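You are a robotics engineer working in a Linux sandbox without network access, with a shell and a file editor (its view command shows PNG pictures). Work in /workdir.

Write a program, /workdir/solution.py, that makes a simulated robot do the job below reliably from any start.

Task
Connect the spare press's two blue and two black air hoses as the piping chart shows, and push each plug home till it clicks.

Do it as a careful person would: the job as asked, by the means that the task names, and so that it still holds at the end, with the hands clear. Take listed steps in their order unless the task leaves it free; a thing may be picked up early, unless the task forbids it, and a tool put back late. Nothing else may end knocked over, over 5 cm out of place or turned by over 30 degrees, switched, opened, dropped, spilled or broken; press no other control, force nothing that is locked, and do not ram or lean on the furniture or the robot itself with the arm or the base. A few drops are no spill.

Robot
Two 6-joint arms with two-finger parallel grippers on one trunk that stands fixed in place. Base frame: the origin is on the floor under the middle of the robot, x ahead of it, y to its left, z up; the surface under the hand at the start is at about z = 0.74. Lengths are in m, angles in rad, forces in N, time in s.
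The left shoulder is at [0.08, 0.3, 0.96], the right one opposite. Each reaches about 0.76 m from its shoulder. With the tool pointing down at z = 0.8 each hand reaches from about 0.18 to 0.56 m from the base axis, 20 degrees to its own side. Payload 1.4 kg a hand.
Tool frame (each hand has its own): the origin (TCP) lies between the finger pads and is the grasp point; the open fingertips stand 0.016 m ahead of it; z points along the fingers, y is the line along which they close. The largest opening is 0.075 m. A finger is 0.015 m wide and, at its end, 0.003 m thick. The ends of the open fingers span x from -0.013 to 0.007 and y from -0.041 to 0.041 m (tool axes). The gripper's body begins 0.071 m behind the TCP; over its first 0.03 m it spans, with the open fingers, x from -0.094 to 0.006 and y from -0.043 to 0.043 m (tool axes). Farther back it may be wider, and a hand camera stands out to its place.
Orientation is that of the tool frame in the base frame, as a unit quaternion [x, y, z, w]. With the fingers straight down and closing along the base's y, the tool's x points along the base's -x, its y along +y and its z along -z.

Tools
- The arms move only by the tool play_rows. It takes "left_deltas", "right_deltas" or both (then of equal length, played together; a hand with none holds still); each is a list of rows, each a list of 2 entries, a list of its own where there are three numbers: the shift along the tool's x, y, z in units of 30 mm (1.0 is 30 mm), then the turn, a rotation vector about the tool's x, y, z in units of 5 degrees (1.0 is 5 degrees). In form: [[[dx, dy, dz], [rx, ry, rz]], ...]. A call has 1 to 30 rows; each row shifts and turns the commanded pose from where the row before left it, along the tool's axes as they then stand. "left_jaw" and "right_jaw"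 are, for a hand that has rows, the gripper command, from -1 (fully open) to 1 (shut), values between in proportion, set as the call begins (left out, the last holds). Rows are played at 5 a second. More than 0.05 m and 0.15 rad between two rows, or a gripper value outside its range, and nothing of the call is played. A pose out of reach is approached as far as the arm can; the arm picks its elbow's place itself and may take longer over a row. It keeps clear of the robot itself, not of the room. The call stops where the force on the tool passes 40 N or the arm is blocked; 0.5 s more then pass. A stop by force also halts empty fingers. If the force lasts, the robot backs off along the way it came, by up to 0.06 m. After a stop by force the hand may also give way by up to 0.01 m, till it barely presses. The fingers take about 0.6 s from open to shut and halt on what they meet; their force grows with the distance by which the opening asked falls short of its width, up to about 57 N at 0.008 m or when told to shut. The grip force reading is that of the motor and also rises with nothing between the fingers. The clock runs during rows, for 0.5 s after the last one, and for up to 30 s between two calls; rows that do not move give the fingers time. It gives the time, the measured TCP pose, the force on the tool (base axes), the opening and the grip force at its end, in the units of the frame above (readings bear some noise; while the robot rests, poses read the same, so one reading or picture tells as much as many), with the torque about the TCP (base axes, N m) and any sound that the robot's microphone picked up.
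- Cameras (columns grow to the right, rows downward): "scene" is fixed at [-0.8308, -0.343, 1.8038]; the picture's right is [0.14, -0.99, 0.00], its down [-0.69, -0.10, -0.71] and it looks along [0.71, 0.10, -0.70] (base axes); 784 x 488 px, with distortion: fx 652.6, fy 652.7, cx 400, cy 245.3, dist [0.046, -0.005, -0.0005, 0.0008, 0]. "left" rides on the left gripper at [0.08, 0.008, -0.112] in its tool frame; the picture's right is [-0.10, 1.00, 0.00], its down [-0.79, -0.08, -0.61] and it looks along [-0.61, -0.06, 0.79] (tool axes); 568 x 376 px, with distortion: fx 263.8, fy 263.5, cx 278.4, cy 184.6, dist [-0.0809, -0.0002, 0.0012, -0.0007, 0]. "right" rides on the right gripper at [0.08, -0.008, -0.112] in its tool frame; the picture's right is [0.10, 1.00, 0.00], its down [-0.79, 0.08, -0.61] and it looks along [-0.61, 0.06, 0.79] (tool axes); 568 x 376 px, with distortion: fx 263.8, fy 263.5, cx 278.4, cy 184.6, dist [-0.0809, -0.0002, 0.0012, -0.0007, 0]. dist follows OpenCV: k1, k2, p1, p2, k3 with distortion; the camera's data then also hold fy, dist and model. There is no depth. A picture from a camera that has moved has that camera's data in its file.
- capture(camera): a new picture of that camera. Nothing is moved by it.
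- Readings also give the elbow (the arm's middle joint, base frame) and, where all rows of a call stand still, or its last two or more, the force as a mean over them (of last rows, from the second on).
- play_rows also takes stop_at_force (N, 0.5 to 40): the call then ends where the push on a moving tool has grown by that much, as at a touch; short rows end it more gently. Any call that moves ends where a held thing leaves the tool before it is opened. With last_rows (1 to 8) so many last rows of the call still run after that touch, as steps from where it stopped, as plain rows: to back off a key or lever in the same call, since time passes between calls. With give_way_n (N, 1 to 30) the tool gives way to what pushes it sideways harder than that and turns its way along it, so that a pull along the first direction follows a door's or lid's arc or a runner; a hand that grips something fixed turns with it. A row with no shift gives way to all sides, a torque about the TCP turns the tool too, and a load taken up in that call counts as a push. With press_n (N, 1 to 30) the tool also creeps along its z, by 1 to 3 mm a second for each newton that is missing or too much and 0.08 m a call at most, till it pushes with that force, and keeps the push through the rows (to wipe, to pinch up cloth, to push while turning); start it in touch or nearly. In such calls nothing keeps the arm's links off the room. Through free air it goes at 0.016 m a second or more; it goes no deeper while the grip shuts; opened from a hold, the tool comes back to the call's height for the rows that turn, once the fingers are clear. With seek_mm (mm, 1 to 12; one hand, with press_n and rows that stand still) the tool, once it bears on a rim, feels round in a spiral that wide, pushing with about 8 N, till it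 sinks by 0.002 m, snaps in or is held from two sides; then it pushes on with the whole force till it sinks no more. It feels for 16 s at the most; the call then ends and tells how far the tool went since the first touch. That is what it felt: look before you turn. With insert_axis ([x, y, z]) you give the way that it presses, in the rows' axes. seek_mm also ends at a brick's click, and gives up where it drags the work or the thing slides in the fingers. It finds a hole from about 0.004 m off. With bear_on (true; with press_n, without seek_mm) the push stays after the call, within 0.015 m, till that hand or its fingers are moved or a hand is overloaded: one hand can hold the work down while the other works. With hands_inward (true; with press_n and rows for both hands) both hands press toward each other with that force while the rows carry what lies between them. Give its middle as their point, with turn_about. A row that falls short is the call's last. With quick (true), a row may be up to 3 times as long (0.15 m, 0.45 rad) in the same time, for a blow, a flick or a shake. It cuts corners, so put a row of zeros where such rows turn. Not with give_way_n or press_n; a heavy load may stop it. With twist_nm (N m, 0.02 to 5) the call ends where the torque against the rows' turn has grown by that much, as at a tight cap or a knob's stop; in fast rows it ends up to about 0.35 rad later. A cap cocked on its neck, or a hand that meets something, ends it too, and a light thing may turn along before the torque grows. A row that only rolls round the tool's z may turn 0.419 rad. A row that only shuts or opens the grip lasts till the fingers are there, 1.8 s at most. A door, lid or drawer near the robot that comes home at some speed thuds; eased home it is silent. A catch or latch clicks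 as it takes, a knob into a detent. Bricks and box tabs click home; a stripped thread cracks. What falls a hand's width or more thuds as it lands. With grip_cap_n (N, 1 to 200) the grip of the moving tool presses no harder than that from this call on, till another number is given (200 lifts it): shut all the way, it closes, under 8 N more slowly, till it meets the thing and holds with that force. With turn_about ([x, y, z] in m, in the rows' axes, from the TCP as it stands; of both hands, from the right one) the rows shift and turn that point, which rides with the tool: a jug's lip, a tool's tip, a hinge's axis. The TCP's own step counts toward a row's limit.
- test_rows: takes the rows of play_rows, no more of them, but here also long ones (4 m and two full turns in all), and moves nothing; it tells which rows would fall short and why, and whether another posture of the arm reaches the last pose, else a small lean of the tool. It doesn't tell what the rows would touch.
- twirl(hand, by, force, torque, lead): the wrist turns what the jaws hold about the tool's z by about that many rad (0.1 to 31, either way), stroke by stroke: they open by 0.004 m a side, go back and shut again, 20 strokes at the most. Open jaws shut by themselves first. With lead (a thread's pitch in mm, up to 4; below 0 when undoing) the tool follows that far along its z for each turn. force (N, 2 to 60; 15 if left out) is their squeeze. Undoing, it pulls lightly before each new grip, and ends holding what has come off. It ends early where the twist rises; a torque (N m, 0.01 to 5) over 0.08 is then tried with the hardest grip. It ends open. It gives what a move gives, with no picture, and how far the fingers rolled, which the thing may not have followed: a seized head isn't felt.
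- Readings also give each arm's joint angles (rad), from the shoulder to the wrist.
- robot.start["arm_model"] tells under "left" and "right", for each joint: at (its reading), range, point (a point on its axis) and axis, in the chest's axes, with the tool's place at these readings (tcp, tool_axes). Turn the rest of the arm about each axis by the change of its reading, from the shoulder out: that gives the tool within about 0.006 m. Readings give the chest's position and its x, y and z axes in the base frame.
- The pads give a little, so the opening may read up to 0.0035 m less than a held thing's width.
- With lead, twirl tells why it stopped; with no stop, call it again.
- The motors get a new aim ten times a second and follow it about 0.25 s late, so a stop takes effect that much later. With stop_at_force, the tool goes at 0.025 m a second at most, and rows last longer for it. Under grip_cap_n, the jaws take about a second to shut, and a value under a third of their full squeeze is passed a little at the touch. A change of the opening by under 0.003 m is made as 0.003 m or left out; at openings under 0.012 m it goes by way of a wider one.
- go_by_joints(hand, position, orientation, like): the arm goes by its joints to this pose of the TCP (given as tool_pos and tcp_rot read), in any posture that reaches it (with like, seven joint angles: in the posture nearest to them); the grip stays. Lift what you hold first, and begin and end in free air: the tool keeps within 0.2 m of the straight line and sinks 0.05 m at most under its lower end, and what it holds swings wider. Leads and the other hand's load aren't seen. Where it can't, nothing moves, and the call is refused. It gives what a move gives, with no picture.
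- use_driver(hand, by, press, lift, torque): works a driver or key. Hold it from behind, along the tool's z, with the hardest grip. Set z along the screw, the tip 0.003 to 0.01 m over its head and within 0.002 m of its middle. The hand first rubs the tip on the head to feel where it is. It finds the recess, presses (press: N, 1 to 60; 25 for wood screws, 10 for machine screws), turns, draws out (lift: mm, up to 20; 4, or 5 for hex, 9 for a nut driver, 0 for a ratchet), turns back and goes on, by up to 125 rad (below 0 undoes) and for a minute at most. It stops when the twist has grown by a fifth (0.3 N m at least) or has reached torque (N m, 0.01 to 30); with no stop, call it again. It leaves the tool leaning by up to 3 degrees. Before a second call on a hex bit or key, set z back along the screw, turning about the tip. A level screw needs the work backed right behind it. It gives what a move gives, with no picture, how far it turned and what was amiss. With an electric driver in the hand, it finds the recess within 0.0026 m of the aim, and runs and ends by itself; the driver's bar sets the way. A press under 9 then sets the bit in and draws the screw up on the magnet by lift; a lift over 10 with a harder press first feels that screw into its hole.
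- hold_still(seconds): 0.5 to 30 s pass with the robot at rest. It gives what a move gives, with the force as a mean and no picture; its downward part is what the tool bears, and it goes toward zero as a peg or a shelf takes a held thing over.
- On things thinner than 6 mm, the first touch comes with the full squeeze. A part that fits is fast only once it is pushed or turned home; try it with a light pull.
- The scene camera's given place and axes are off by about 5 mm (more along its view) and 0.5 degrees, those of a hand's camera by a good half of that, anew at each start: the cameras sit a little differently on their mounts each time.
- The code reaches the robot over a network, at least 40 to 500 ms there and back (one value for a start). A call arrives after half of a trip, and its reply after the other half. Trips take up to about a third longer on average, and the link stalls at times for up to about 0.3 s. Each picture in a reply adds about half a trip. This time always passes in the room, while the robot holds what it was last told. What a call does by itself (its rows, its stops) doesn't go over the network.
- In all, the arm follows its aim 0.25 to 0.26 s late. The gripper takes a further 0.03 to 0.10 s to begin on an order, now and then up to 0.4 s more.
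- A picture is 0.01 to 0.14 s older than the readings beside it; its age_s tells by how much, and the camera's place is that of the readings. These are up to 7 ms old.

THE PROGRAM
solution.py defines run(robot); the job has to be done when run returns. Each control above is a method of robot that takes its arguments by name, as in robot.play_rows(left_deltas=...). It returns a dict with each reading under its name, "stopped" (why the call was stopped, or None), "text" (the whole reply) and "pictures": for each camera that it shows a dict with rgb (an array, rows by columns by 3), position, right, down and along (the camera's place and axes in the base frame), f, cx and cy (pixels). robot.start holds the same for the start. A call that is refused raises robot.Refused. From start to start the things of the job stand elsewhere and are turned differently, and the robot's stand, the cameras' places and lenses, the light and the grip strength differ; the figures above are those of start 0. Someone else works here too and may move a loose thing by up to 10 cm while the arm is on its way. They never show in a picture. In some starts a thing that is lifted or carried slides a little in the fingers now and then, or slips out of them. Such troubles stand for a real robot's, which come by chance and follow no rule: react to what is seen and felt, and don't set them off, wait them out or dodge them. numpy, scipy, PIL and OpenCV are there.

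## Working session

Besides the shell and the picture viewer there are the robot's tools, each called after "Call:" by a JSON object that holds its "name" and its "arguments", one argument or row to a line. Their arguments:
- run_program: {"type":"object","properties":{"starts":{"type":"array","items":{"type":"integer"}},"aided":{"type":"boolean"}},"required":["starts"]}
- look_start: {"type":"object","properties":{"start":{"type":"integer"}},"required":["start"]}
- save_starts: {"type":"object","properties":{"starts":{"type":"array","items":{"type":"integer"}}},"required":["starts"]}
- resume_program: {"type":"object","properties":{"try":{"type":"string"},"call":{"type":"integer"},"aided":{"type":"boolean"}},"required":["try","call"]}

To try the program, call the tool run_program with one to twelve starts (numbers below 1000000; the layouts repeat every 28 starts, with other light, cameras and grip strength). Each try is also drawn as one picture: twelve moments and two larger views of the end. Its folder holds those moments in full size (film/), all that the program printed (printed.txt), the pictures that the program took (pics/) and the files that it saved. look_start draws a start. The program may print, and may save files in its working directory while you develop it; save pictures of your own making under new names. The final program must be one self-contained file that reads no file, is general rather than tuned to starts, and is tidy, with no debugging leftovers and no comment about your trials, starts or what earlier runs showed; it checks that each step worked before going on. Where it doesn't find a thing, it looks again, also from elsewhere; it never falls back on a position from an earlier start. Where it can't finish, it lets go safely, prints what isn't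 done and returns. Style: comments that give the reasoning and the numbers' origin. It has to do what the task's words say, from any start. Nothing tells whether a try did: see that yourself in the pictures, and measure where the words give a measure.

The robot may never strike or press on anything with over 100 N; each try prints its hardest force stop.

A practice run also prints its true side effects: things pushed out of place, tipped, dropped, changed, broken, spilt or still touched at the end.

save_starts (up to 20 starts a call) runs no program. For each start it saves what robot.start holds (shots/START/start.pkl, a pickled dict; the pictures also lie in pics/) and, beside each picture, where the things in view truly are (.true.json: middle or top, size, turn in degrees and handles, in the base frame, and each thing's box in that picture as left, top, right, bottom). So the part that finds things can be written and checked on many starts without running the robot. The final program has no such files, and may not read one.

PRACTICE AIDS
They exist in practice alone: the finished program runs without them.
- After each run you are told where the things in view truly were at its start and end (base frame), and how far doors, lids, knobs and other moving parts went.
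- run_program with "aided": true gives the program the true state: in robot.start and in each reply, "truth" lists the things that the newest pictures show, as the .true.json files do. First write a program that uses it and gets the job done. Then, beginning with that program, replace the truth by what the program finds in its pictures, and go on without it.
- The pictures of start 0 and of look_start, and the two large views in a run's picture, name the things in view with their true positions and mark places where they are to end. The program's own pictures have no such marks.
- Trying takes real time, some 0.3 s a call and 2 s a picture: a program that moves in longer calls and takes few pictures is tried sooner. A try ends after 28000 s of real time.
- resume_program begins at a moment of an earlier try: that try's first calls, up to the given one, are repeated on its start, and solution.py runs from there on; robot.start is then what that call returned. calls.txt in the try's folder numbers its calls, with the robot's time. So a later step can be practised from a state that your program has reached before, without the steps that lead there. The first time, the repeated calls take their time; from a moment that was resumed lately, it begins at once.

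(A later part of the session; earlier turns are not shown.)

```bash
cd /workdir; cat src/40_arm.py; cat src/60_plan.py
```

```text
# ---------------------------------------------------------------- moving an arm
# Measured by pushing: each joint is a spring between its aim and its angle (N m / rad), and
# friction leaves it short of the aim by about DEAD_BAND (rad).

STIFFNESS = np.array([80, 80, 80, 10, 10, 10.0])
DEAD_BAND = np.array([5, 14, 12, 12, 12, 12]) * 1e-3
WIDEST, SHUT = 0.075, 0.0
SHORT = 'the arm fell short'


def droop(q):
    """What shoulder and elbow bend, unread, under the hand: 0.05 rad per metre of lever, fitted to pictures."""
    fore = np.hypot(*FOREARM) * np.sin(q[..., 1] + q[..., 2] - np.arctan2(FOREARM[1], FOREARM[0]))
    return 0.05 * (fore[..., None] * [0, 1, 1, 0, 0, 0] + UPPER_ARM * np.sin(q[..., 1:2]) * [0, 1, 0, 0, 0, 0])


def nodded(pose, point, way, angles):
    """The frame, tipped by each angle about one of its points, so that the way ahead dips or rises."""
    pivot = frame(spin(2, heading_of(way)), apply(pose, point))
    return pivot @ frame(spin(1, np.array(angles, float)), np.zeros(3)) @ inverse(pivot) @ pose


class Setback(Exception):
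    """A step did not work out; the job goes on from a fresh look."""


class Arm:
    """One arm. Frames given to it are true ones: it allows for what its joint readings are off by."""

    def __init__(self, robot, hand):
        self.robot, self.hand = robot, hand
        # What each joint is off by, the tool's place in the first posture, and how far the arm's foot leans back.
        self.error = np.array([0, -0.015, -0.005, 0, 0, 0, 0, 0, 0, 0.016])  # as pictures show on average
        self.lag = np.array([-DEAD_BAND, DEAD_BAND])  # aim less angle, after turning either way
        self.aim, self.aim_known = None, False  # the commanded frame, and whether that is beyond doubt
        self.snaps, self.pops, self.shot = 0, 0, None  # plugs were heard to snap in and to pop out
        self.held = None  # the frame of what the fingers hold, in tool axes
        self.read(robot.start)
        self.first = self.q
        self.given_mount = inverse(tool_frame(hand, self.q)) @ camera_frame(robot.start['pictures'][hand])
        self.mount = self.given_mount

    def read(self, reply):
        q, s = reply[f'{self.hand}_joint angles'], SIDE[self.hand]
        q = np.array([-s * q[0], q[1], q[3], q[4], s * (q[5] - np.pi / 2), s * q[6]])
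        # The tool's place is given more finely than the angles.
        rest = reply[f'{self.hand}_tool_pos'] - tool_frame(self.hand, q)[:3, 3]
        self.q = q + np.linalg.pinv(jacobian(self.hand, q), rcond=0.05) @ rest
        self.opening = reply[f'{self.hand}_width']
        self.force = np.array(reply[f'{self.hand}_force'])
        heard = ' '.join(line for line in reply['text'].split('\n') if line.startswith('heard'))
        self.snaps += 'snap' in heard or 'click' in heard
        self.pops += 'pop' in heard

    def footing(self, error):
        """The frame in which the arm stands: whatever is off, the readings are true to millimetres where the hand starts."""
        R, bent = spin(1, -error[9]), tool_frame(self.hand, self.first + droop(self.first) + error[:6])
        return frame(R, tool_frame(self.hand, self.first)[:3, 3] + error[6:9] - R @ bent[:3, 3])

    def pose_with(self, error):
        return self.footing(error) @ tool_frame(self.hand, self.q + droop(self.q) + error[:6])

    @property
    def pose(self):
        return self.pose_with(self.error)

    def angles(self, poses):
        """What the joints read at these true frames; NaN where out of reach."""
        q = joints_for(self.hand, inverse(self.footing(self.error)) @ np.asarray(poses))
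        return q - droop(q) - self.error[:6]

    def within_reach(self, poses):
        """The frames, each drawn toward the shoulder as far as it takes to reach it with a bent elbow."""
        for _ in range(30):
            far = ~(self.angles(poses)[..., 2] > 0.7)
            poses = shifted(poses, 0.01 * far[..., None] * level(heading_of(arm_base(self.hand) - poses[..., :3, 3])))
        return poses

    def look(self):
        picture = self.robot.capture(camera=self.hand)['pictures'][self.hand]
        shot = Shot(picture, self.pose @ self.mount, self.opening)
        shot.mask_hand(self.mount)
        shot.maps, self.shot = materials(shot), shot
        return shot

    def take_hold(self):
        """Makes the commanded frame known again, by commanding the present one."""
        here = tool_frame(self.hand, self.q)
        try:
            self.read(self.robot.go_by_joints(hand=self.hand, position=here[:3, 3].tolist(),
                                              orientation=Rotation.from_matrix(here[:3, :3]).as_quat().tolist()))
            self.aim, self.aim_known = here, True
        except self.robot.Refused:  # it is tried again before the next move
            self.aim = here if self.aim is None else self.aim

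    def play(self, aims, step, opening=None, pause=0):
        """Commands the joint angles in turn, step metres a row. Returns why it was stopped, or None."""
        goals = [tool_frame(self.hand, q) for q in aims]
        jaw = {} if opening is None else {f'{self.hand}_jaw': float(1 - 2 * opening / WIDEST)}
        while True:
            if not self.aim_known:
                self.take_hold()
            frames = [self.aim]
            for goal in goals:
                whole = untwist(inverse(frames[-1]) @ goal)
                count = int(max(np.linalg.norm(whole[3:]) / step, np.linalg.norm(whole[:3]) / min(5 * step, 0.14))) + 1
                frames += list(frames[-1] @ twist(whole * np.arange(1, count + 1)[:, None] / count))
            frames, goals = frames[:31] + frames[-1:] * pause, frames[31:]
            rows = [untwist(inverse(before) @ after) for before, after in zip(frames, frames[1:])]
            rows = [[(row[3:] / 0.03).tolist(), (row[:3] / (5 * DEG)).tolist()] for row in rows]
            try:
                reply = self.robot.play_rows(**{f'{self.hand}_deltas': rows}, **jaw)
            except self.robot.Refused as why:
                raise Setback(str(why)) from why
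            self.read(reply)
            self.aim, stopped = frames[-1], reply['stopped'] or (SHORT if 'short by' in reply['text'] else None)
            if stopped:
                self.aim, self.aim_known = None, False
            if reply['stopped'] or not goals:
                return stopped

    def grip(self, opening):
        self.play([], 0, opening, pause=5)

    def joints(self, poses):
        q = self.angles(poses)
        if np.isnan(q).any():
            raise Setback('a pose is out of reach')
        return np.clip(q, JOINT_LOW - [0, 0, 0.1, 0, 0, 0] + 0.035, JOINT_HIGH - 0.035)

    def lead(self, turn):
        """What to add to the aims, so that joints turning so get there. Idle ones are held mid-band."""
        return self.lag.mean(0) + np.clip(turn / 0.0015, -1, 1) * (self.lag[1] - self.lag[0]) / 2

    def give(self, force, point=(0, 0, 0)):
        """How far the joints' springs give under that force (a vector, N) at a point of the tool."""
        return force @ jacobian(self.hand, self.q, point) / STIFFNESS

    def follow(self, poses, step=0.02, opening=None, free=True, down=0.0):
        """Moves through the frames, bearing down with that force. With free, nothing is touched, and the lag is learnt."""
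        goals = self.joints(poses)
        turns = np.diff(np.vstack([self.q, goals]), axis=0)
        aims = goals + self.lead(turns) + self.give(-down * UP)
        stopped = self.play(aims, step, opening)
        if stopped == SHORT:  # maybe only on the way
            stopped = self.play(aims[-1:], step)
            if stopped in (None, SHORT) and np.linalg.norm(self.pose[:3, 3] - poses[-1][:3, 3]) < (0.012 if free else 0.03):
                return
        if stopped:
            raise Setback(stopped)
        if free and (np.abs(aims[-1] - self.q) > 4.5 * DEAD_BAND).any():  # more than friction accounts for
            self.aim_known = False
            return
        for j in np.flatnonzero((np.abs(turns[-1]) > 0.0015) & free):
            way = int(turns[-1, j] > 0)
            seen = np.clip(aims[-1, j] - self.q[j], -3.5 * DEAD_BAND[j], 3.5 * DEAD_BAND[j])
            self.lag[way, j] += 0.7 * (seen - self.lag[way, j])
            band = np.clip(self.lag[1, j] - self.lag[0, j], DEAD_BAND[j], 4.5 * DEAD_BAND[j])
            self.lag[1 - way, j] = self.lag[way, j] + (-band if way else band)

    def settle(self, goal, within=MM, point=(0, 0, 0), tries=4):
        """Closes in on the frame till the given point of the tool is there."""
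        for _ in range(tries):
            miss = untwist(inverse(self.pose) @ goal)[:3]
            if np.linalg.norm(apply(self.pose, point) - apply(goal, point)) < within and np.abs(miss).max() < 0.02:
                return
            self.follow([goal], 0.012)

    def push(self, line, point, force, nods=(0,)):
        """Pushes with that force (a vector, N) at a point of the tool, keeping the attitude of the frame line.

        The aim is the frame on the line that the tool has got to, plus what the springs give under
        the force. Pressing by the robot's own control would fold the soft wrist instead. While it
        pushes, the tool tips up or down about the point by each of the nods in turn.
        """
        way = unit(force * [1, 1, 0])
        goal = shifted(line, way * (way @ (apply(self.pose, point) - apply(line, point)) + 2 * MM))
        goals = nodded(goal, point, way, nods)
        q, give = self.joints(goals[~np.isnan(self.angles(goals)).any(1) | (np.array(nods) == 0)]), self.give(force, point)
        aims = list(q + give)
        # A call that ends 0.1 m short of its aim counts as blocked and drops the push, so it ends with less.
        beyond = np.linalg.norm((tool_frame(self.hand, aims[-1]) - tool_frame(self.hand, self.q))[:3, 3])
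        if beyond > 0.08:
            aims += aims[-1:] * 3 + [q[-1] + give * 0.08 / beyond]
        return self.play(aims, 0.016)

    def relax(self):
        """Takes the push off, without moving."""
        self.play([self.q + self.lag.mean(0)], 0.025)


# ---------------------------------------------------------------- planning holds

HOME = 0.01  # how deep the nose goes into a port
SEAT_PITCHES = np.array([12, 6, 18, 24, 0]) * DEG  # the best first
HOVER = 0.06  # from so high above its grip the camera sees a plug clear of the fingers
SPREAD = 0.08  # how far apart the plugs of a hose are laid
STAGE = 0.48  # so far out from the press's middle a hose may be laid ready
PULL = 0.19  # how far a plug is drawn to bring its hose out from under the press
REGRIP = 3.0  # the cost of one more grip; a finger that has to land on another hose costs about 1.5
DRAGGING = 4.0  # carried by a plug, a loose hose drags its other end along, and there is no telling where that lands


def grip_frame(place, heading, flip, pitch, roll=0.0):
    """The tool's frame round a lying plug, with the fingertips on the table. With flip, the hand faces its hose.

    The fingers hold well back, or their slanting edges would meet the fitting before the plug is home.
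    """
    behind = 3 * MM - 0.01 * pitch if flip else 0.013 - 0.006 * max(pitch, 0)
    p = place - behind * level(np.asarray(heading))
    p[..., 2] = TABLE + FINGERTIP * np.cos(pitch) + FINGER_BACK * np.abs(np.sin(pitch))
    return frame(attitude(heading + flip * np.pi, pitch, roll), p)


def usual_hold(flip, pitch):
    """A plug's frame in tool axes after such a grip."""
    place = np.array([0, 0, LYING_Z])
    return inverse(grip_frame(place, 0.0, flip, pitch)) @ frame(np.eye(3), place)


def drag_way(start, goal):
    """Tool frames from one grip on the table to another, just high enough to pass over hoses."""
    count = int(np.linalg.norm((goal - start)[:3, 3]) / 0.02) + 2
    way = np.array([between(start, goal, share) for share in np.linspace(0, 1, count)])
    way[:, :3, 3] = np.linspace(start[:3, 3], goal[:3, 3], count) + 0.025 * UP
    return way


def run_in(bench, grip, spots):
    """Tool frames down to each spot, such that the hose trails behind, and by how much their start misses the best one."""
    side, goals = grip.plug.side, grip.frame(spots)[..., None, :, :]
    if side:  # the other leg touches down first, and would lie crossed under this one if the hand came straight in
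        slope = np.array([(0.15, side * SPREAD, 0.24), (0.14, side * SPREAD, 0.18), (0.08, side * SPREAD / 3, 0.1), (0.02, 0, 0.03)])
    else:
        slope = np.array([(-0.1, 0, 0.17), (-0.09, 0, 0.09), (-0.06, 0, 0.04), (-0.02, 0, 0.02)])
    best = shifted(goals, slope @ np.swapaxes(spots[..., :3, :3], -1, -2))
    runs = bench.arms[grip.hand].within_reach(best)
    for _ in range(4):  # a shorter run, where the hand has no room for all of it
        tight = (bench.clearance(grip.hand, runs, 0.014) < 0.012).any(-1)
        runs[..., :2, 3] += 0.5 * tight[..., None, None] * (goals - runs)[..., :2, 3]
    runs = bench.arms[grip.hand].within_reach(runs)
    return runs, np.linalg.norm((runs - best)[..., 0, :3, 3], axis=-1)


def work_zone(bench, X, limit):
    """Which points lie in front of and beside one end of the press, out to that limit along it."""
    u, v, _ = np.moveaxis(apply(inverse(bench.press), X), -1, 0)
    return (0 < u / limit) & (u / limit < 1) & (-0.3 < v) & (v < 0.04)


def port_frame(port, depth):
    """A plug's frame in the press's, with its tip that far inside the port."""
    return frame(spin(2, np.pi / 2), mouth(port) + np.multiply.outer(np.asarray(depth) - TIP, [0, 1, 0]))


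def shows_plug(shot, port, colour):
    """Whether the picture shows a plug of that colour home in the port; None if it doesn't show the place."""
    if shot.view is None:
        return None
    home, eye = port_frame(port, HOME), shot.view[:3, 3]
    collar = apply(home, patch((-15, -12.5, -10), (-2.5, 0, 2.5))) + unit((eye - home[:3, 3]) * [1, 0, 1]) * 5 * MM
    uv, whole = shot.project(collar, shot.view), shot.project(apply(home, patch((-30, -15, 0), (0,))), shot.view)
    if (not shot.shows(whole).all() or np.linalg.norm(eye - home[:3, 3]) > 0.42 or hidden_by(PRESS_BOXES, collar, eye, 2 * MM).any()
            or hidden_by(PLATFORM[None], apply(shot.pose @ inverse(shot.view), collar), shot.pose[:3, 3], 0.01).any()):
        return None
    # At an empty port neither figure passes 0.3.
    return sample(shot.maps[colour], uv).mean() > 0.3 and fit_plug(shot, colour, shot.view, home, PINCHED, (2, 1.5))[1] > 0.3


def seat_room(bench, hand, port, pitch):
    """The hand's clearance while it seats a plug; below 0 if it can't."""
    held = usual_hold(0, pitch)
    poses = bench.press @ port_frame(port, [-0.005, 0]) @ inverse(held)
    q = bench.arms[hand].angles(poses[-1])
    if joint_room(q) < 0.06 or not bench.arms[hand].angles(shifted(poses[0], HOVER * UP))[2] > JOINT_LOW[2]:
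        return -1
    aim = q + jacobian(hand, q, held[:3, 3]).T @ bench.press[:3, 1] * 22 / STIFFNESS
    return bench.clearance(hand, poses, 0.014, port).min() if joint_room(aim + [0, 0, 0.15, 0, 0, 0]) > 0.03 else -1


def seaters(bench, port):
    """The hands and pitches that can seat a plug in the port, each with a cost."""
    ways = {}
    for hand in SIDE:
        # Far from the shoulder and across its line, the wrist gives more under the push.
        offset = apply(inverse(bench.press), arm_base(hand)) - mouth(port)
        awkward = 3 * max(np.hypot(*offset[:2]) - 0.42, 0) + 0.4 * abs(offset[0] / np.hypot(*offset[:2]))
        for i, pitch in enumerate(SEAT_PITCHES):
            room = seat_room(bench, hand, port, pitch)
            if room > 0.001:
                plug = bench.press @ port_frame(port, 0)
                blind = behind_platform(plug, plug @ inverse(usual_hold(0, pitch)) @ bench.arms[hand].mount)
                ways[hand, pitch] = awkward + 0.1 * i + tightness(room) + 0.7 * blind
    return ways


def tightness(room):
    """A cost for coming that near to a fixture. The platform's place is known to about 5 mm."""
    return np.where(room > 0.001, 1.5 * rescale(room, 0.016, 0) ** 2, np.inf)


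def strain(q, slack):
    """A cost for joints that come within slack of their ends. Nearly stretched, the arm also sags and follows badly."""
    elbow = np.nan_to_num(q[..., 2])
    return np.where(elbow > 0.8, rescale(joint_room(q), slack, 0.05) + 2 * rescale(elbow, 1.2, 0.8), np.inf)


class Grip:
    """A way to take a plug."""

    def __init__(self, plug, hand, flip, pitch, roll):
        self.plug, self.hand, self.flip, self.pitch, self.roll = plug, hand, flip, pitch, roll
        self.tilt = 0.0  # added to the pitch for a plug that doesn't lie level

    def frame(self, pose, aside=0.0):
        return grip_frame(pose[..., :3, 3] + aside * pose[..., :3, 1], heading_of(pose[..., :3, 0]),
                          self.flip, self.pitch + self.tilt, self.roll)


def grips_for(bench, plug):
    """Every way to take the plug that keeps the hand clear, with its cost."""
    opening, aside = plug.faces[0] - plug.faces[1], np.mean(plug.faces)
    for hand in SIDE:
        for flip in (0, 1):
            grips = [Grip(plug, hand, flip, pitch, roll) for pitch in (*SEAT_PITCHES, -10 * DEG)
                     for roll in (0.0, -10 * DEG, 10 * DEG)]
            poses = np.array([grip.frame(plug.pose, aside) for grip in grips])
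            room = np.minimum(*(bench.clearance(hand, shifted(poses, z * UP), opening) for z in (0, HOVER)))
            for grip, pose, cost in zip(grips, poses, tightness(room) + strain(bench.arms[hand].angles(poses), 0.25)):
                camera = pose @ bench.arms[hand].mount
                if np.isfinite(cost) and not behind_platform(plug.pose, shifted(camera, (HOVER - 0.01) * UP)):
                    yield grip, (cost + np.interp(plug.crowding, (0, 0.75, 2), (0, 1.1, 9)) + 3 * abs(grip.roll) + abs(grip.pitch - SEAT_PITCHES[0])
                                 + 3 * (1 - plug.score) + 0.7 * behind_platform(plug.pose, camera) + bench.failures(grip))


class Spots:
    """Places and headings at which a plug may be laid down, each with a cost.

    anchor is the port that holds the hose's other end, and limits are those of work zones that it has to keep out of.
    """

    def __init__(self, bench, anchor=None, limits=()):
        self.bench, self.anchor, self.limits = bench, anchor, limits
        u, v, turn = (a.ravel() for a in np.meshgrid(np.arange(-0.52, 0.53, 0.04), np.arange(-0.28, 0.17, 0.04),
                                                     np.arange(-180, 180, 15) * DEG))
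        frames = bench.press @ frame(spin(2, turn + np.pi / 2), np.c_[u, v, np.full(len(u), LYING_Z - TABLE)])
        # A loose hose lands as a narrow V about the spot, within some 30 mm of where it is meant to.
        wide = 1 if anchor else 2
        around, leg = patch((-35, 0, 35), wide * np.arange(-30, 31, 15)), patch((-70, -115, -160, -205), wide * np.arange(-20, 21, 20))
        table = np.maximum(bench.ground['table'], 0.6 * (1 - bench.ground['seen']))
        filled = cv2.morphologyEx(table, cv2.MORPH_CLOSE, np.ones((9, 9)))  # as it would be without hoses
        hoses, off = np.minimum(6 * blur(rescale(filled - table, 0.15, 0.6), 8), 1), 1 - blur(filled, 4)
        cost = np.zeros(len(u))
        for points, crossing, lost in ((around, 10, 8), (leg, 3, 5)):  # the costs of finding a hose and no room there
            X = points @ np.swapaxes(frames[:, :3, :3], 1, 2) + frames[:, None, :3, 3]
            cost += (crossing * hoses[cells_of(X)] + lost * np.maximum(off[cells_of(X)], rescale(bench.room(X), 0.03, 0))).mean(1)
            if anchor is None:  # what hangs over the table's edge stays there
                cost += lost * blur(off, 8)[cells_of(X)].max(1)
            for limit in limits:
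                cost += 12 * work_zone(bench, X, limit).mean(1)
        if anchor is not None:  # its bend stays in front of that port, and the plug slides back to suit
            bend_at = apply(bench.press, mouth(anchor) - [0, LEG, 0])
            cost += 60 * (np.linalg.norm(frames[:, :3, 3] - LEG * frames[:, :3, 0] - bend_at, axis=1) - 0.025).clip(0)
        keep = np.argsort(cost)[:2500]
        self.frames, self.cost, self.u, self.v, self.turn = frames[keep], cost[keep], u[keep], v[keep], turn[keep]
        self.known = {}

    def reach(self, hand, flip, pitch, sway=0.0, point=(0, 0, 0)):
        """The cost of having the hand round that point of each spot's frame, if it is turned by up to sway."""
        if (hand, flip, pitch, sway, point) not in self.known:
            costs, places = [], self.frames[:, :3, 3] + self.frames[:, :3, :3] @ point
            for turn in {-sway, sway}:
                poses = grip_frame(places, heading_of(self.frames[:, :3, 0]) + turn, flip, pitch)
                costs.append(tightness(self.bench.clearance(hand, poses, 0.03) - 0.015)
                             + strain(self.bench.arms[hand].angles(poses), 0.4))
            self.known[hand, flip, pitch, sway, point] = np.max(costs, axis=0)
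        return self.known[hand, flip, pitch, sway, point]

    def staging(self, port):
        """The cost of each spot as the one from which a plug is taken to the port."""
        side = np.sign(PORT_U[port])
        hands = {hand for hand, _ in seaters(self.bench, port)} or set(SIDE)
        cost = self.cost + np.min([self.reach(hand, 0, SEAT_PITCHES[0], 25 * DEG) for hand in hands], axis=0)
        if self.anchor is not None:
            return cost
        cost = cost + 0.4 * np.abs(self.turn) + 3 * np.abs(self.v + 0.06) + 5 * np.abs(side * self.u - 0.36)
        return np.where((side * (self.u - PORT_U[port]) > 0.09) & (np.abs(self.turn) < 46 * DEG), cost, np.inf)

    def best(self, grip, port):
        """Where to lay a plug held so, on its way to the port: a frame, and the cost with all further grips."""
        point = (-grip.plug.back, 0 if self.anchor else -grip.plug.side * SPREAD / 2, 0)
        final, here = self.staging(port), self.reach(grip.hand, grip.flip, grip.pitch, 0, point)
        # Failing a staging spot, any spot will do from which another grip reaches one.
        again, later = (0 if self.anchor else -WAIST, 0, 0), 2 if self.limits else np.inf  # by then, the work zones are free
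        onward = [self.cost + self.reach(hand, flip, SEAT_PITCHES[0], 25 * DEG, again) + REGRIP
                  + (self.reach(hand, flip, SEAT_PITCHES[0], 0, again) + final).min(initial=later) for hand in SIDE for flip in (0, 1)]
        total, held = here + np.min([final, *onward], axis=0), self.frames @ frame(np.eye(3), point)
        if self.anchor is not None:
            span = np.linalg.norm(held[:, :3, 3] - apply(self.bench.press, mouth(self.anchor)), axis=1)
            total[span > 0.03 + 0.85 * grip.plug.slack] = np.inf
        order = np.argsort(total)[:40 if self.anchor else 200]
        total, held = total[order], held[order]
        if self.anchor is None:
            total += 15 * run_in(self.bench, grip, held)[1]
        elif grip.plug.back:
            ways = [drag_way(grip.frame(grip.plug.pose), goal) for goal in grip.frame(held)]
            total += [tightness(self.bench.clearance(grip.hand, way, 0.006).min()) for way in ways]
        return held[total.argmin()], total.min() + REGRIP
```

```bash
cd /workdir; cat src/50_bench.py; cat dev/hook.py | head -80
```

```text
# ---------------------------------------------------------------- what stands where

SHOULDERS = np.array([[(0.06 - x, y - half, 0), (0.06 + x, y + half, top)] for y in (-0.3, 0.3)
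                      for x, half, top in ((0.046, 0.048, 1.1), (0.03, 0.1, 0.885))])  # as test_rows has them
POSTS = np.array([[(-0.06, -0.06, 0), (0.06, 0.06, 2.0)], *SHOULDERS])  # these can't be passed overhead
# The chart stands somewhere within these, in the press's frame. It leans back at 54 degrees.
CHART_BOXES = np.array([[(-0.27, 0.07 + 0.72 * rise, 0), (0.27, 0.45, rise)] for rise in np.arange(0.015, 0.28, 0.025)])
CELL, CORNER, CELLS = 2.5 * MM, np.array([-0.6, -1.1]), (640, 880)
GRID = np.dstack([*np.moveaxis(CORNER + CELL * np.moveaxis(np.indices(CELLS), 0, -1), -1, 0), np.full(CELLS, LYING_Z)])
TRAVEL_Z = 0.85  # the fingertips then pass over seated plugs and all of the press but its knob


def cells_of(X):
    i = np.clip((X[..., :2] - CORNER) / CELL + 0.5, 0, np.array(CELLS) - 1).astype(int)
    return i[..., 0], i[..., 1]


def behind_platform(plug, camera):
    """Whether the platform hides part of a plug at that frame from the camera, or nearly so."""
    return hidden_by(PLATFORM[None], apply(plug, patch((-16, 8), (-8, 8))), camera[:3, 3], 8 * MM).any()


def lowest_tip(pose, opening):
    """How high the lowest corner of the fingertips is."""
    return apply(pose, [(x, s * opening / 2, FINGERTIP) for x in (-0.007, FINGER_BACK) for s in (-1, 1)])[:, 2].min()


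def hand_points(hand, poses, opening):
    """Points on the underside of the hand and its camera at these frames."""
    z = np.r_[16:-45:-6, -53, -62] * MM
    thick, far = (np.interp(-z, -FINGER[:, 0], FINGER[:, i]) for i in (1, 2))
    far = np.minimum(far, -0.0185 + 0.95 * z)  # the slanting edge as it collides is straight
    points = [np.c_[FINGER_BACK + (far - FINGER_BACK) * k, s * (opening / 2 + thick * (1 - 0.7 * k)), z]
              for s in (-1, 1) for k in (0, 0.5, 1)]
    points.append([(x, y, -0.071) for x in np.linspace(-0.094, 0.006, 5) for y in (-0.05, -0.025, 0, 0.025, 0.05)])
    ball = unit([(x, y, z) for x in (-1, 0, 1) for y in (-1, 0, 1) for z in (0, 1) if x or y or z])
    points += [(0.084, 0, -0.117) + 0.022 * ball, [(0.03, 0, -0.11), (0.05, 0, -0.11)]]
    R, p = poses[..., :3, :3], poses[..., :3, 3]
    # A wrist motor sticks out on the side away from the shoulder.
    wrist = p - R @ WRIST_TO_TCP
    motor = wrist + 0.11 * level(heading_of(wrist - arm_base(hand))) - 0.04 * UP
    return np.concatenate([np.vstack(points) @ np.swapaxes(R, -1, -2) + p[..., None, :], motor[..., None, :]], -2)


def gaps_to(boxes, X):
    x, y, z = np.moveaxis(X.astype(np.float32), -1, 0)
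    for low, high in np.float32(boxes):
        across, along = np.maximum(low[0] - x, x - high[0]), np.maximum(low[1] - y, y - high[1])
        yield np.hypot(across.clip(0), along.clip(0)) + np.maximum(across, along).clip(max=0), z - high[2]


def body_room(hand, q, opening):
    """How far the hand is from the robot's own body, which the robot judges by its readings."""
    points = hand_points(hand, tool_frame(hand, q), opening)
    motor = np.linalg.norm(points - arm_base(hand), axis=-1) - 0.069  # the shoulder's
    return np.min([motor, *(np.maximum(*gap) for gap in gaps_to([PLATFORM, *POSTS], points))], axis=(0, -1))


class Bench:
    """Keeps the press's place and both arms' joint offsets up to date from the pictures (a Kalman filter),
    and knows how high things stand everywhere."""

    UNKNOWNS, PRESS, ARM = 23, slice(20, 23), {'left': slice(0, 10), 'right': slice(10, 20)}

    def __init__(self, robot):
        self.arms = {hand: Arm(robot, hand) for hand in SIDE}
        self.place = None  # x, y and yaw of the press
        unsure = np.r_[np.array([0.6, 0.9, 0.8, 3, 2, 3]) * DEG, np.array([3, 4, 2]) * MM, 0.4 * DEG]
        self.spread = np.diag(np.r_[unsure, unsure, 0.05, 0.05, 0.2] ** 2)
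        self.plugged = set()
        self.chart = None  # the press's frame when it was found: the chart stands behind that
        self.loose, self.failed = [], []  # the plugs on the table, and the grips that have failed
        self.ground = {name: np.zeros(CELLS, np.float32) for name in ('seen', 'table', *COLOURS)}  # as last seen

    @property
    def press(self):
        return frame(spin(2, self.place[2]), (*self.place[:2], TABLE))

    def expect(self, arm):
        """The camera's frame relative to the press, and how that changes with the unknowns."""
        def view(change):
            x, y, yaw = self.place + change[self.PRESS]
            camera = arm.pose_with(arm.error + change[self.ARM[arm.hand]]) @ arm.mount
            return inverse(frame(spin(2, yaw), (x, y, TABLE))) @ camera
        expected = view(np.zeros(self.UNKNOWNS))
        return expected, np.array([untwist(inverse(expected) @ view(1e-5 * e)) for e in np.eye(self.UNKNOWNS)]).T / 1e-5

    def learn(self, miss, H, noise):
        gain = self.spread @ H.T @ np.linalg.inv(H @ self.spread @ H.T + noise)
        change = gain @ miss
        self.spread -= gain @ H @ self.spread
        self.place = self.place + change[self.PRESS]
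        for arm in self.arms.values():
            arm.error = arm.error + change[self.ARM[arm.hand]]

    def doubt_press(self, distance):
        self.spread[self.PRESS, self.PRESS] += np.diag([distance, distance, distance / 0.15]) ** 2

    def press_slid(self, u, distance):
        """Pushed near one end, the press turns about a point beyond its middle, as pictures of it show."""
        self.place = self.place + distance * np.r_[0.5 * self.press[:2, 1], np.sign(u) / 0.4]
        self.doubt_press(0.003 + 0.3 * abs(distance))

    def doubt_arm(self, arm):
        """The offsets change a little with the posture."""
        own = self.ARM[arm.hand]
        self.spread[own, own] += np.diag(np.array([0.02, 0.06, 0.06, 0.15, 0.15, 0.1, 0, 0, 0, 0]) * DEG) ** 2

    def observe(self, arm, shot, search=False):
        """Finds the press in the picture and learns from it. Returns the camera's frame relative to it, or None."""
        unmodelled, fit = spread_of(0.3 * DEG, 1.2 * MM), None
        if self.place is not None:
            expected, H = self.expect(arm)
            spread = H @ self.spread @ H.T + unmodelled
            fit = fit_press(shot, [expected], expected, 4 * spread, self.plugged)
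            in_view = shot.shows(shot.project(PRESS_EDGES.point, expected)).mean()
            search |= in_view > 0.6 and not behind_platform(self.press, shot.pose) and np.linalg.norm(expected[:3, 3]) < 0.45
            if fit is None and in_view > 0.2:
                near = np.random.default_rng(0).multivariate_normal(np.zeros(6), 2 * spread + spread_of(DEG, 4 * MM), 1500)
                fit = fit_press(shot, climb(shot, expected @ twist(near), 30), expected, 25 * spread, self.plugged)
        if fit is None and search:
            starts = search_press(shot)
            fit = fit_press(shot, starts, starts[0], spread_of(5 * DEG, 0.03), self.plugged, 60) if len(starts) else None
            if fit is not None:
                press = shot.pose @ inverse(fit[0])
                if press[2, 2] < np.cos(12 * DEG) or abs(press[2, 3] - TABLE) > 0.05:
                    return None
                self.place = np.r_[press[:2, 3], heading_of(press[:3, 0])]
                self.chart = self.press if self.chart is None else self.chart
                self.doubt_press(0.03)
        if fit is None:
            return None
        seen, noise = fit[0], np.linalg.inv(fit[1] + np.linalg.inv(spread_of(5 * DEG, 0.03))) + unmodelled
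        expected, H = self.expect(arm)
        miss = untwist(inverse(expected) @ seen)
        if miss @ np.linalg.solve(H @ self.spread @ H.T + noise, miss) > 40:
            self.doubt_press(0.01)  # too far off for chance: it has been moved
        self.learn(miss, H, noise)
        shot.pose = arm.pose @ arm.mount
        return seen

    def touched_table(self, arm, surely):
        """Learns from fingertips that rest on the table; unless that is sure, they may rest on a hose."""
        def height(change):
            return lowest_tip(arm.pose_with(arm.error + change[self.ARM[arm.hand]]), arm.opening)
        now = height(np.zeros(self.UNKNOWNS))
        H = np.array([[(height(1e-5 * e) - now) / 1e-5 for e in np.eye(self.UNKNOWNS)]])
        self.doubt_arm(arm)
        if now - TABLE < (9 if surely else 2) * MM + 2 * np.sqrt(H @ self.spread @ H.T):
            self.learn(np.array([TABLE - now]), H, np.eye(1) * (0.5 * MM) ** 2)

    def look(self, arm, search=False):
        shot = arm.look()
        shot.view = self.observe(arm, shot, search)
        if self.place is not None and arm.held is None:
            self.note_table(shot)
        return shot

    def in_sight(self, shot, X, pose=None):
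        """Which points the picture shows, near enough and not behind the press or the platform."""
        pose = shot.pose if pose is None else pose
        eye, back = pose[:3, 3], inverse(self.press)
        seen = shot.shows(shot.project(X, pose)) & (np.linalg.norm(X - eye, axis=1) < min(0.52, 2.4 * (eye[2] - TABLE)))
        seen[seen] = ~hidden_by(PLATFORM[None], X[seen], eye, 4 * MM)
        seen[seen] = ~hidden_by(PRESS_BOXES[1:], apply(back, X[seen]), apply(back, eye), MM)
        return seen

    def note_table(self, shot):
        """Enters what lies on the table in this picture, in place of what was known there."""
        low, high = (cells_of(shot.pose[:3, 3] + d) for d in (-0.42, 0.42))
        window = np.s_[low[0]:high[0], low[1]:high[1]]
        places = GRID[window]
        seen = self.in_sight(shot, places.reshape(-1, 3)).reshape(places.shape[:2])
        uv, ground = shot.project(places[seen]), {}
        for name in ('table', 'metal', *COLOURS):
            ground[name] = np.zeros(seen.shape, np.float32)
            ground[name][seen] = sample(shot.maps[name], uv)
        for name, known in self.ground.items():
            known[window][seen] = ground[name][seen] if name in ground else 1
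        old = [plug for plug in self.loose if not self.in_sight(shot, apply(plug.pose, patch((-32, 0, 30), (-14, 14)))).all()
               and self.ground['table'][cells_of(apply(plug.pose, patch(range(-15, 11, 5), (-5, 0, 5))))].mean() < 0.85]
        # The platform's dark edge may look like a plug's collar.
        new = [plug for plug in spot_plugs(shot, places, ground)
               if not self.is_seated(shot, plug) and not behind_platform(plug.pose, shot.pose)]
        for plug in new:
            same = [other for other in old if other.colour == plug.colour and np.linalg.norm(other.place - plug.place) < 0.03]
            if same:
                old.remove(min(same, key=lambda other: np.linalg.norm(other.place - plug.place)))
        known, self.loose = old + sorted(new, key=lambda plug: plug.score), []
        for colour in COLOURS:  # where there seem to be too many, the newest and clearest are believed
            self.loose += [plug for plug in reversed(known) if plug.colour == colour][:self.unplugged(colour)]

    def unplugged(self, colour):
        return sum(COLOUR_OF[port] == colour for port in PORT_U if port not in self.plugged)

    def trace(self, plug):
        """Follows the plug's hose over the map, as the best of many smooth paths along its colour.

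        Returns the path, and the side of the plug to which the hose bends: 1 for its left, -1 for its right.
        """
        likely = blur(np.maximum(self.ground[plug.colour], 0.25 * (1 - self.ground['table'])), 0.8).clip(0, 0.5)
        paths, start = apply(plug.pose, [[(-TIP, 0, 0)]]), heading_of(-plug.pose[:3, 0])
        headings, scores, turns = np.array([start]), np.zeros(1), np.arange(-28, 29, 7) * DEG
        for along in np.arange(0, HOSE_LENGTH, 0.008) / HOSE_LENGTH:
            parent, turn = np.repeat(np.arange(len(paths)), len(turns)), np.tile(turns, len(paths))
            headings = headings[parent] + turn
            ends = paths[parent, -1] + 0.008 * level(headings)
            stiffness = 0.3 if 0.35 < along < 0.65 else 3  # it bends mostly in the middle
            scores = scores[parent] + sample(likely, ((ends[:, :2] - CORNER) / CELL)[:, ::-1]) - stiffness * turn ** 2
            order = np.argsort(-scores)
            _, first = np.unique(np.c_[(*cells_of(ends), np.rint(headings / 0.25))][order], axis=0, return_index=True)
            keep = order[np.sort(first)[:600]]
            paths, headings, scores = np.concatenate([paths[parent[keep]], ends[keep, None]], 1), headings[keep], scores[keep]
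        best = np.argmax(scores + 2 * np.any([np.linalg.norm(paths[:, -1] - other.place, axis=1) < 0.03 for other in self.loose
                                              if other.colour == plug.colour and other is not plug], axis=0))
        return paths[best], 1 if headings[best] < start else -1

    def stretches(self, colour, path, farthest):
        """Places at which a hose can be pinched, up to that far along the path from its plug."""
        for i in range(round(farthest / 0.008), 4, -2):
            pose = frame(spin(2, heading_of(path[i - 2] - path[i + 2])), path[i])
            beside = apply(pose, patch(range(-24, 5, 4), (-17, -14, -11, -8, 8, 11, 14, 17)))
            if self.ground[colour][cells_of(path[i - 2:i + 3])].mean() > 0.2:
                yield Stretch(colour, pose, path, 0.008 * i, 4 * (1 - self.ground['table'][cells_of(beside)].mean()))

    def forget_hose(self, colour, path):
        """Takes the hose along this path off the map, as it is about to be moved."""
        gone = [other for other in self.loose if other.colour == colour
                and min(np.linalg.norm(apply(other.pose, (-TIP, 0, 0)) - path[0]) + 0.02, np.linalg.norm(other.place - path[-1])) < 0.03]
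        self.loose = [other for other in self.loose if other not in gone]
        hose = np.zeros(CELLS, np.uint8)
        for X in (path, *(apply(other.pose, patch((-20, 20), (0,))) for other in gone)):
            cv2.polylines(hose, [np.c_[cells_of(X)][:, ::-1].astype(np.int32)], False, 1, 7)
        self.ground['table'][hose > 0], self.ground[colour][hose > 0] = 1, 0

    def failures(self, grip):
        """A cost for trying again where a grip has failed, most of all in the same way."""
        return sum(1.5 + ((old.hand, old.flip) == (grip.hand, grip.flip)) + (old.pitch == grip.pitch) for old in self.failed
                   if np.linalg.norm(old.plug.place - grip.plug.place) < 0.015)

    def is_seated(self, shot, plug):
        """Whether what was taken for a plug on the table is one in a port, in the same line of sight."""
        eye = shot.pose[:3, 3]
        return any(np.linalg.norm(np.cross(apply(self.press, mouth(port) - [0, 0.01, 0]) - eye, unit(plug.place - eye))) < 0.012
                   for port in self.plugged)

    def gaps(self, X, port=None):
        """For each box that the hands must keep off: how far the points lie beside it, and how far above its top.

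        The fitting of the port that is being worked on is left out.
        """
        yield from gaps_to([PLATFORM], X)
        if self.place is not None:
            fittings = [[mouth(other) - [RING, 0.04 * (other in self.plugged), PORT_Z], mouth(other) + [RING, 0.013, RING]]
                        for other in PORT_U if other != port]
            yield from gaps_to([*PRESS_BOXES, *fittings], apply(inverse(self.press), X))
            yield from gaps_to(CHART_BOXES, apply(inverse(self.chart), X))

    def too_low(self, hand, poses, opening, margin):
        """By how much the hand at these frames has to rise to keep the margin; below 0 where it is clear."""
        return np.max([np.where(beside < margin, margin - above, -1).max(-1)
                       for beside, above in self.gaps(hand_points(hand, poses, opening))], axis=0)

    def room(self, X, port=None):
        """How far points are from the nearest fixture."""
        return np.min([np.maximum(*gap) for gap in self.gaps(X, port)], axis=0)

    def clearance(self, hand, poses, opening, port=None):
        """How far the hand at these frames is from the nearest fixture; -1 where the arm can't reach."""
        kept, q = np.full(poses.shape[:-2], -1.0), self.arms[hand].angles(poses)
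        reached = joint_room(q) > 0.05
        kept[reached] = np.minimum(self.room(hand_points(hand, poses[reached], opening), port).min(-1),
                                   body_room(hand, q[reached], opening))
        return kept

    def route(self, arm, start, goal, opening, height, lane=None):
        """Frames round the shoulder from above the start to above the goal, at that height at least.

        With lane, they keep that far in front of the press's middle while they pass it, and go round
        the platform rather than over it, where a carried hose would stay lying.
        """
        ends = np.array([polar(arm.hand, start), polar(arm.hand, goal)])
        way = np.linspace(*ends, int(np.abs((ends[1] - ends[0]) / [0.06, 0.02, 1, 0.12, 0.12, 0.12]).max()) + 3)
        if lane is not None:
            detours = np.arange(-0.3, 0.1, 0.005)
            tried = way[1:-1, None] + detours[:, None] * [0, 1, 0, 0, 0, 0]
            tried[..., 2] = np.maximum(tried[..., 2], height)
            poses = from_polar(arm.hand, tried)
            u, v, _ = np.moveaxis(apply(inverse(self.press), poses[..., :3, 3]), -1, 0)
            cost = (np.abs(detours) + 3 * (v + lane - 2 * (np.abs(u) - 0.24).clip(0)).clip(0) + 30 * (0.215 - tried[..., 1]).clip(0)
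                    + 10 * self.too_low(arm.hand, poses, opening, 0.018).clip(0))
            way[1:-1, 1] += detours[cost.argmin(1)]
        floor = way[:, 2] + self.too_low(arm.hand, from_polar(arm.hand, way), opening, 0.02 if lane is None else 0.01)
        way[:, 2] = np.maximum(way[:, 2], ndimage.maximum_filter1d(np.maximum(floor, height), 7))
        for _ in range(25):  # up there the arm reaches less far, and the wrist bends down less
            q = arm.angles(from_polar(arm.hand, way))
            way[:, 1] += 0.004 * (body_room(arm.hand, q, opening) < 0.004) - 0.01 * ~(q[:, 2] > JOINT_LOW[2] - 0.05)
            way[:, 4] += 2 * DEG * (q[:, 3] > JOINT_HIGH[3] - 0.06)
        return from_polar(arm.hand, way)

    def travel(self, arm, goal, opening=None, height=TRAVEL_Z, lane=None, step=0.04):
        """Takes the hand up, round its shoulder and down to the frame."""
        poses = self.route(arm, arm.pose, goal, max(arm.opening, opening or 0), height, lane)
        if poses[0, 2, 3] > arm.pose[2, 3] + 0.005:
            # It rises straight at first, since the fingers may stand between things.
            clear = shifted(arm.pose, min(poses[0, 2, 3] - arm.pose[2, 3], 0.11) * UP)
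            rise = np.array([between(arm.pose, clear, 0.25), between(arm.pose, clear, 0.6), between(clear, poses[0], 0.5)])
            arm.follow([*rise[~np.isnan(arm.angles(rise)).any(1)], poses[0]])
        arm.follow(poses[1:], step, opening)
        if poses[-1, 2, 3] > goal[2, 3] + 0.005:
            arm.settle(poses[-1], 0.004, tries=1)
            arm.follow([between(poses[-1], goal, 0.5), goal], 0.015)
        self.doubt_arm(arm)

    def park(self, arm):
        """Puts an arm out of the other's way, if it isn't."""
        if arm.pose[1, 3] * SIDE[arm.hand] < 0.26 or arm.pose[2, 3] < 0.93:
            self.travel(arm, from_polar(arm.hand, np.array([SIDE[arm.hand] * 15 * DEG, 0.23, 0.99, 0, 0, 0])))

    def use(self, hand):
        self.park(self.arms['left' if hand == 'right' else 'right'])
        return self.arms[hand]


# ================= development only
import pickle as _pk, traceback as _tb, time as _time, sys as _sys
np.set_printoptions(precision=4,suppress=True,linewidth=200)
LOG=[];NOW={'n':0,'truth':None};_OUT=open('log.txt','w')
def say(*a): print('[%d]'%NOW['n'],*[np.round(x,4) if isinstance(x,(float,np.floating)) else x for x in a],file=_OUT,flush=True)
class Tap:
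    def __init__(s,r): s._r=r;s.start=r.start;s.Refused=r.Refused
    def __getattr__(s,k):
        f=getattr(s._r,k)
        def g(**a):
            r=f(**a);NOW['n']+=1
            if k=='capture': NOW['truth']=r.get('truth');NOW['pic']=r['pictures'][a['camera']]
            else:
                x=[l for l in r['text'].split('\n') if not l.startswith(('left_','right_','chest','time','stops so')) and 'allow a turn' not in l and 'was blocked' not in l]
                if x: say('   >',[l[:150] for l in x])
            return r
        return g
_look=Arm.look
def _logged(arm):
    sh=_look(arm);b=NOW['bench']
    LOG.append(dict(n=NOW['n'],hand=arm.hand,pic={k:v for k,v in NOW['pic'].items() if k!='rgb'},png=cv2.imencode('.png',NOW['pic']['rgb'])[1],pose=sh.pose,view=None,opening=sh.opening,mount=arm.mount,q=arm.q,error=arm.error,place=b.place,truth=NOW['truth'],tool=arm.pose,plugged=set(b.plugged),held=arm.held))
    return sh
Arm.look=_logged
def _wrap(cls,name,before=None,after=None):
    f=getattr(cls,name)
    def g(s,*a,**k):
        if before: before(s,*a,**k)
        r=f(s,*a,**k)
        if after: after(s,r,*a,**k)
        return r
    setattr(cls,name,g)
def _b(s,r,*a,**k): NOW['bench']=s
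_wrap(Bench,'__init__',after=_b)
def _b(s,r,*a,**k): LOG[-1].update(pose=r.pose,view=r.view,place=s.place)
_wrap(Bench,'look',after=_b)
def _dir(t):
    y=(t['yaw']-90)*DEG;s=np.sin(t['tilt']*DEG);d=np.array([np.cos(y)*s,np.sin(y)*s,-np.cos(t['tilt']*DEG)]);return d*np.sign(d@NOW['bench'].press[:3,1])
def uvh(T): b=NOW['bench'];u,v,z=apply(inverse(b.press),T[:3,3])*1e3;return '(%d,%d,%d)'%(u,v,wrap(heading_of(T[:3,0])-b.place[2]-np.pi/2)/DEG)
def loose(): return ' '.join(p.colour[2]+uvh(p.pose)+'%.1f'%p.crowding for p in NOW['bench'].loose)
def true_plug(c):
    T=[t for t in NOW['truth'] or [] if 'plug' in t['name']]
    return min(T,key=lambda t:np.linalg.norm(t['centre']-c)) if T else None
def true_press():
    T=[t for t in NOW['truth'] or [] if t['name']=='spare press']
    return frame(spin(2,T[0]['yaw']*DEG),[*T[0]['centre'][:2],.74]) if T else None
def _b(s,r,port,*a,**k):
    t=true_plug((s.arm.pose@s.arm.held)[:3,3]);P=true_press();x=''
    if t and P is not None: x=' true %s dir %s press %s'%(((apply(inverse(P),t['centre']+.02*_dir(t))-mouth(port))*1e3).round(1),(_dir(t)@P[:3,:3]/DEG)[::2].round(),(P[:2,3]*1e3).round())
    say('  tip',(r[0]*1e3).round(1),((inverse(r[1])@s.arm.pose@s.arm.held)[:3,0]/DEG)[::2].round(),'' if LOG[-1]['view'] is not None else 'NOVIEW',x)
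_wrap(Handling,'depth',after=_b)
def _a(s,*a): g=s.grip;say('take',g.plug.colour,uvh(g.plug.pose),g.hand,'flip',g.flip,'pitch %d roll %d'%(round(g.pitch/DEG),round(g.roll/DEG)),'crowd %.2f'%g.plug.crowding)
_a0=_a
def _b(s,r,*a):
    a=s.arm;t=true_plug((a.pose@a.held)[:3,3])
    say(' held',(a.held[:3,3]*1e3).round(1),'tilt %.1f'%(np.arcsin((a.pose@a.held)[2,0])/DEG),'true',t and (t['tilt']-90,t['centre'][2]),'w',a.opening,'crowd %.2f'%s.grip.plug.crowding,'gt %.0f'%(s.grip.tilt/DEG))
_wrap(Handling,'take',_a,_b)
_wrap(Handling,'pinch',lambda s:(_a0(s),say('  PINCH',s.grip.plug.back)),lambda s,r:say('  w',s.arm.opening))
_wrap(Handling,'lay',lambda s,spot,*a,**k:say('lay',uvh(spot),a))
_wrap(Handling,'drag',lambda s,spot:say('lay',uvh(spot),'DRAG'),lambda s,r,spot:say('  dragged to',uvh(s.arm.pose)))
_wrap(Handling,'draw_out',lambda s,spot,n:say('lay',uvh(spot),'PULL',n))
_wrap(Handling,'seat',lambda s,port,*a:say('seat',port))
def _b(s,r,*a):
    s.arm.look();b=s.bench
    say('  duck',uvh(s.arm.pose@s.arm.held),'z %d'%((s.arm.pose@s.arm.held)[2,3]*1e3),*['%s%s^%d'%(t['name'][:3],(apply(inverse(b.press),t['centre'])*1e3+[0,0,740]).astype(int),t['top_z']*1e3) for t in NOW['truth'] or [] if 'air hose' in t['name']])
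_wrap(Handling,'duck',after=_b)
_wrap(Handling,'touch_down',after=lambda s,r,goal:(not r or abs(s.arm.pose[2,3]-goal[2,3])>.003) and say('  touch',r,((s.arm.pose[:3,3]-goal[:3,3])*1e3).round(1)))
def _a(s,*a): s._h=s.arm.held
def _b(s,r,*a):
    if s._h is not s.arm.held: say('  SLID',(untwist(inverse(s._h)@s.arm.held)/np.repeat([DEG,MM],3)).round(1))
_wrap(Handling,'check_hold',_a,_b)
def _b(s,r,line,point,force,*a,**k): NOW['F']=np.linalg.norm(force[:2]);NOW.setdefault('pushes',[]).append('%.0f:%.1f%s'%(NOW['F'],1e3*unit(force*[1,1,0])@(apply(s.pose,point)-apply(line,point)),('/%.0f'%(1e3*(apply(s.pose,point)-apply(line,point))[2]))+('B' if r else '')+'^%.1f'%force[2]))
_wrap(Arm,'push',after=_b)
_wrap(Arm,'relax',lambda s:NOW.get('pushes') and say('  pushes',*NOW.pop('pushes')))
_wrap(Job,'scan',after=lambda s,r,*a,**k:say('scan',loose()))
MOVES=[]
_play=Arm.play
def _p(s,aims,*a,**k):
    q=s.q;fr=_sys._getframe(1);r=_play(s,aims,*a,**k)
```

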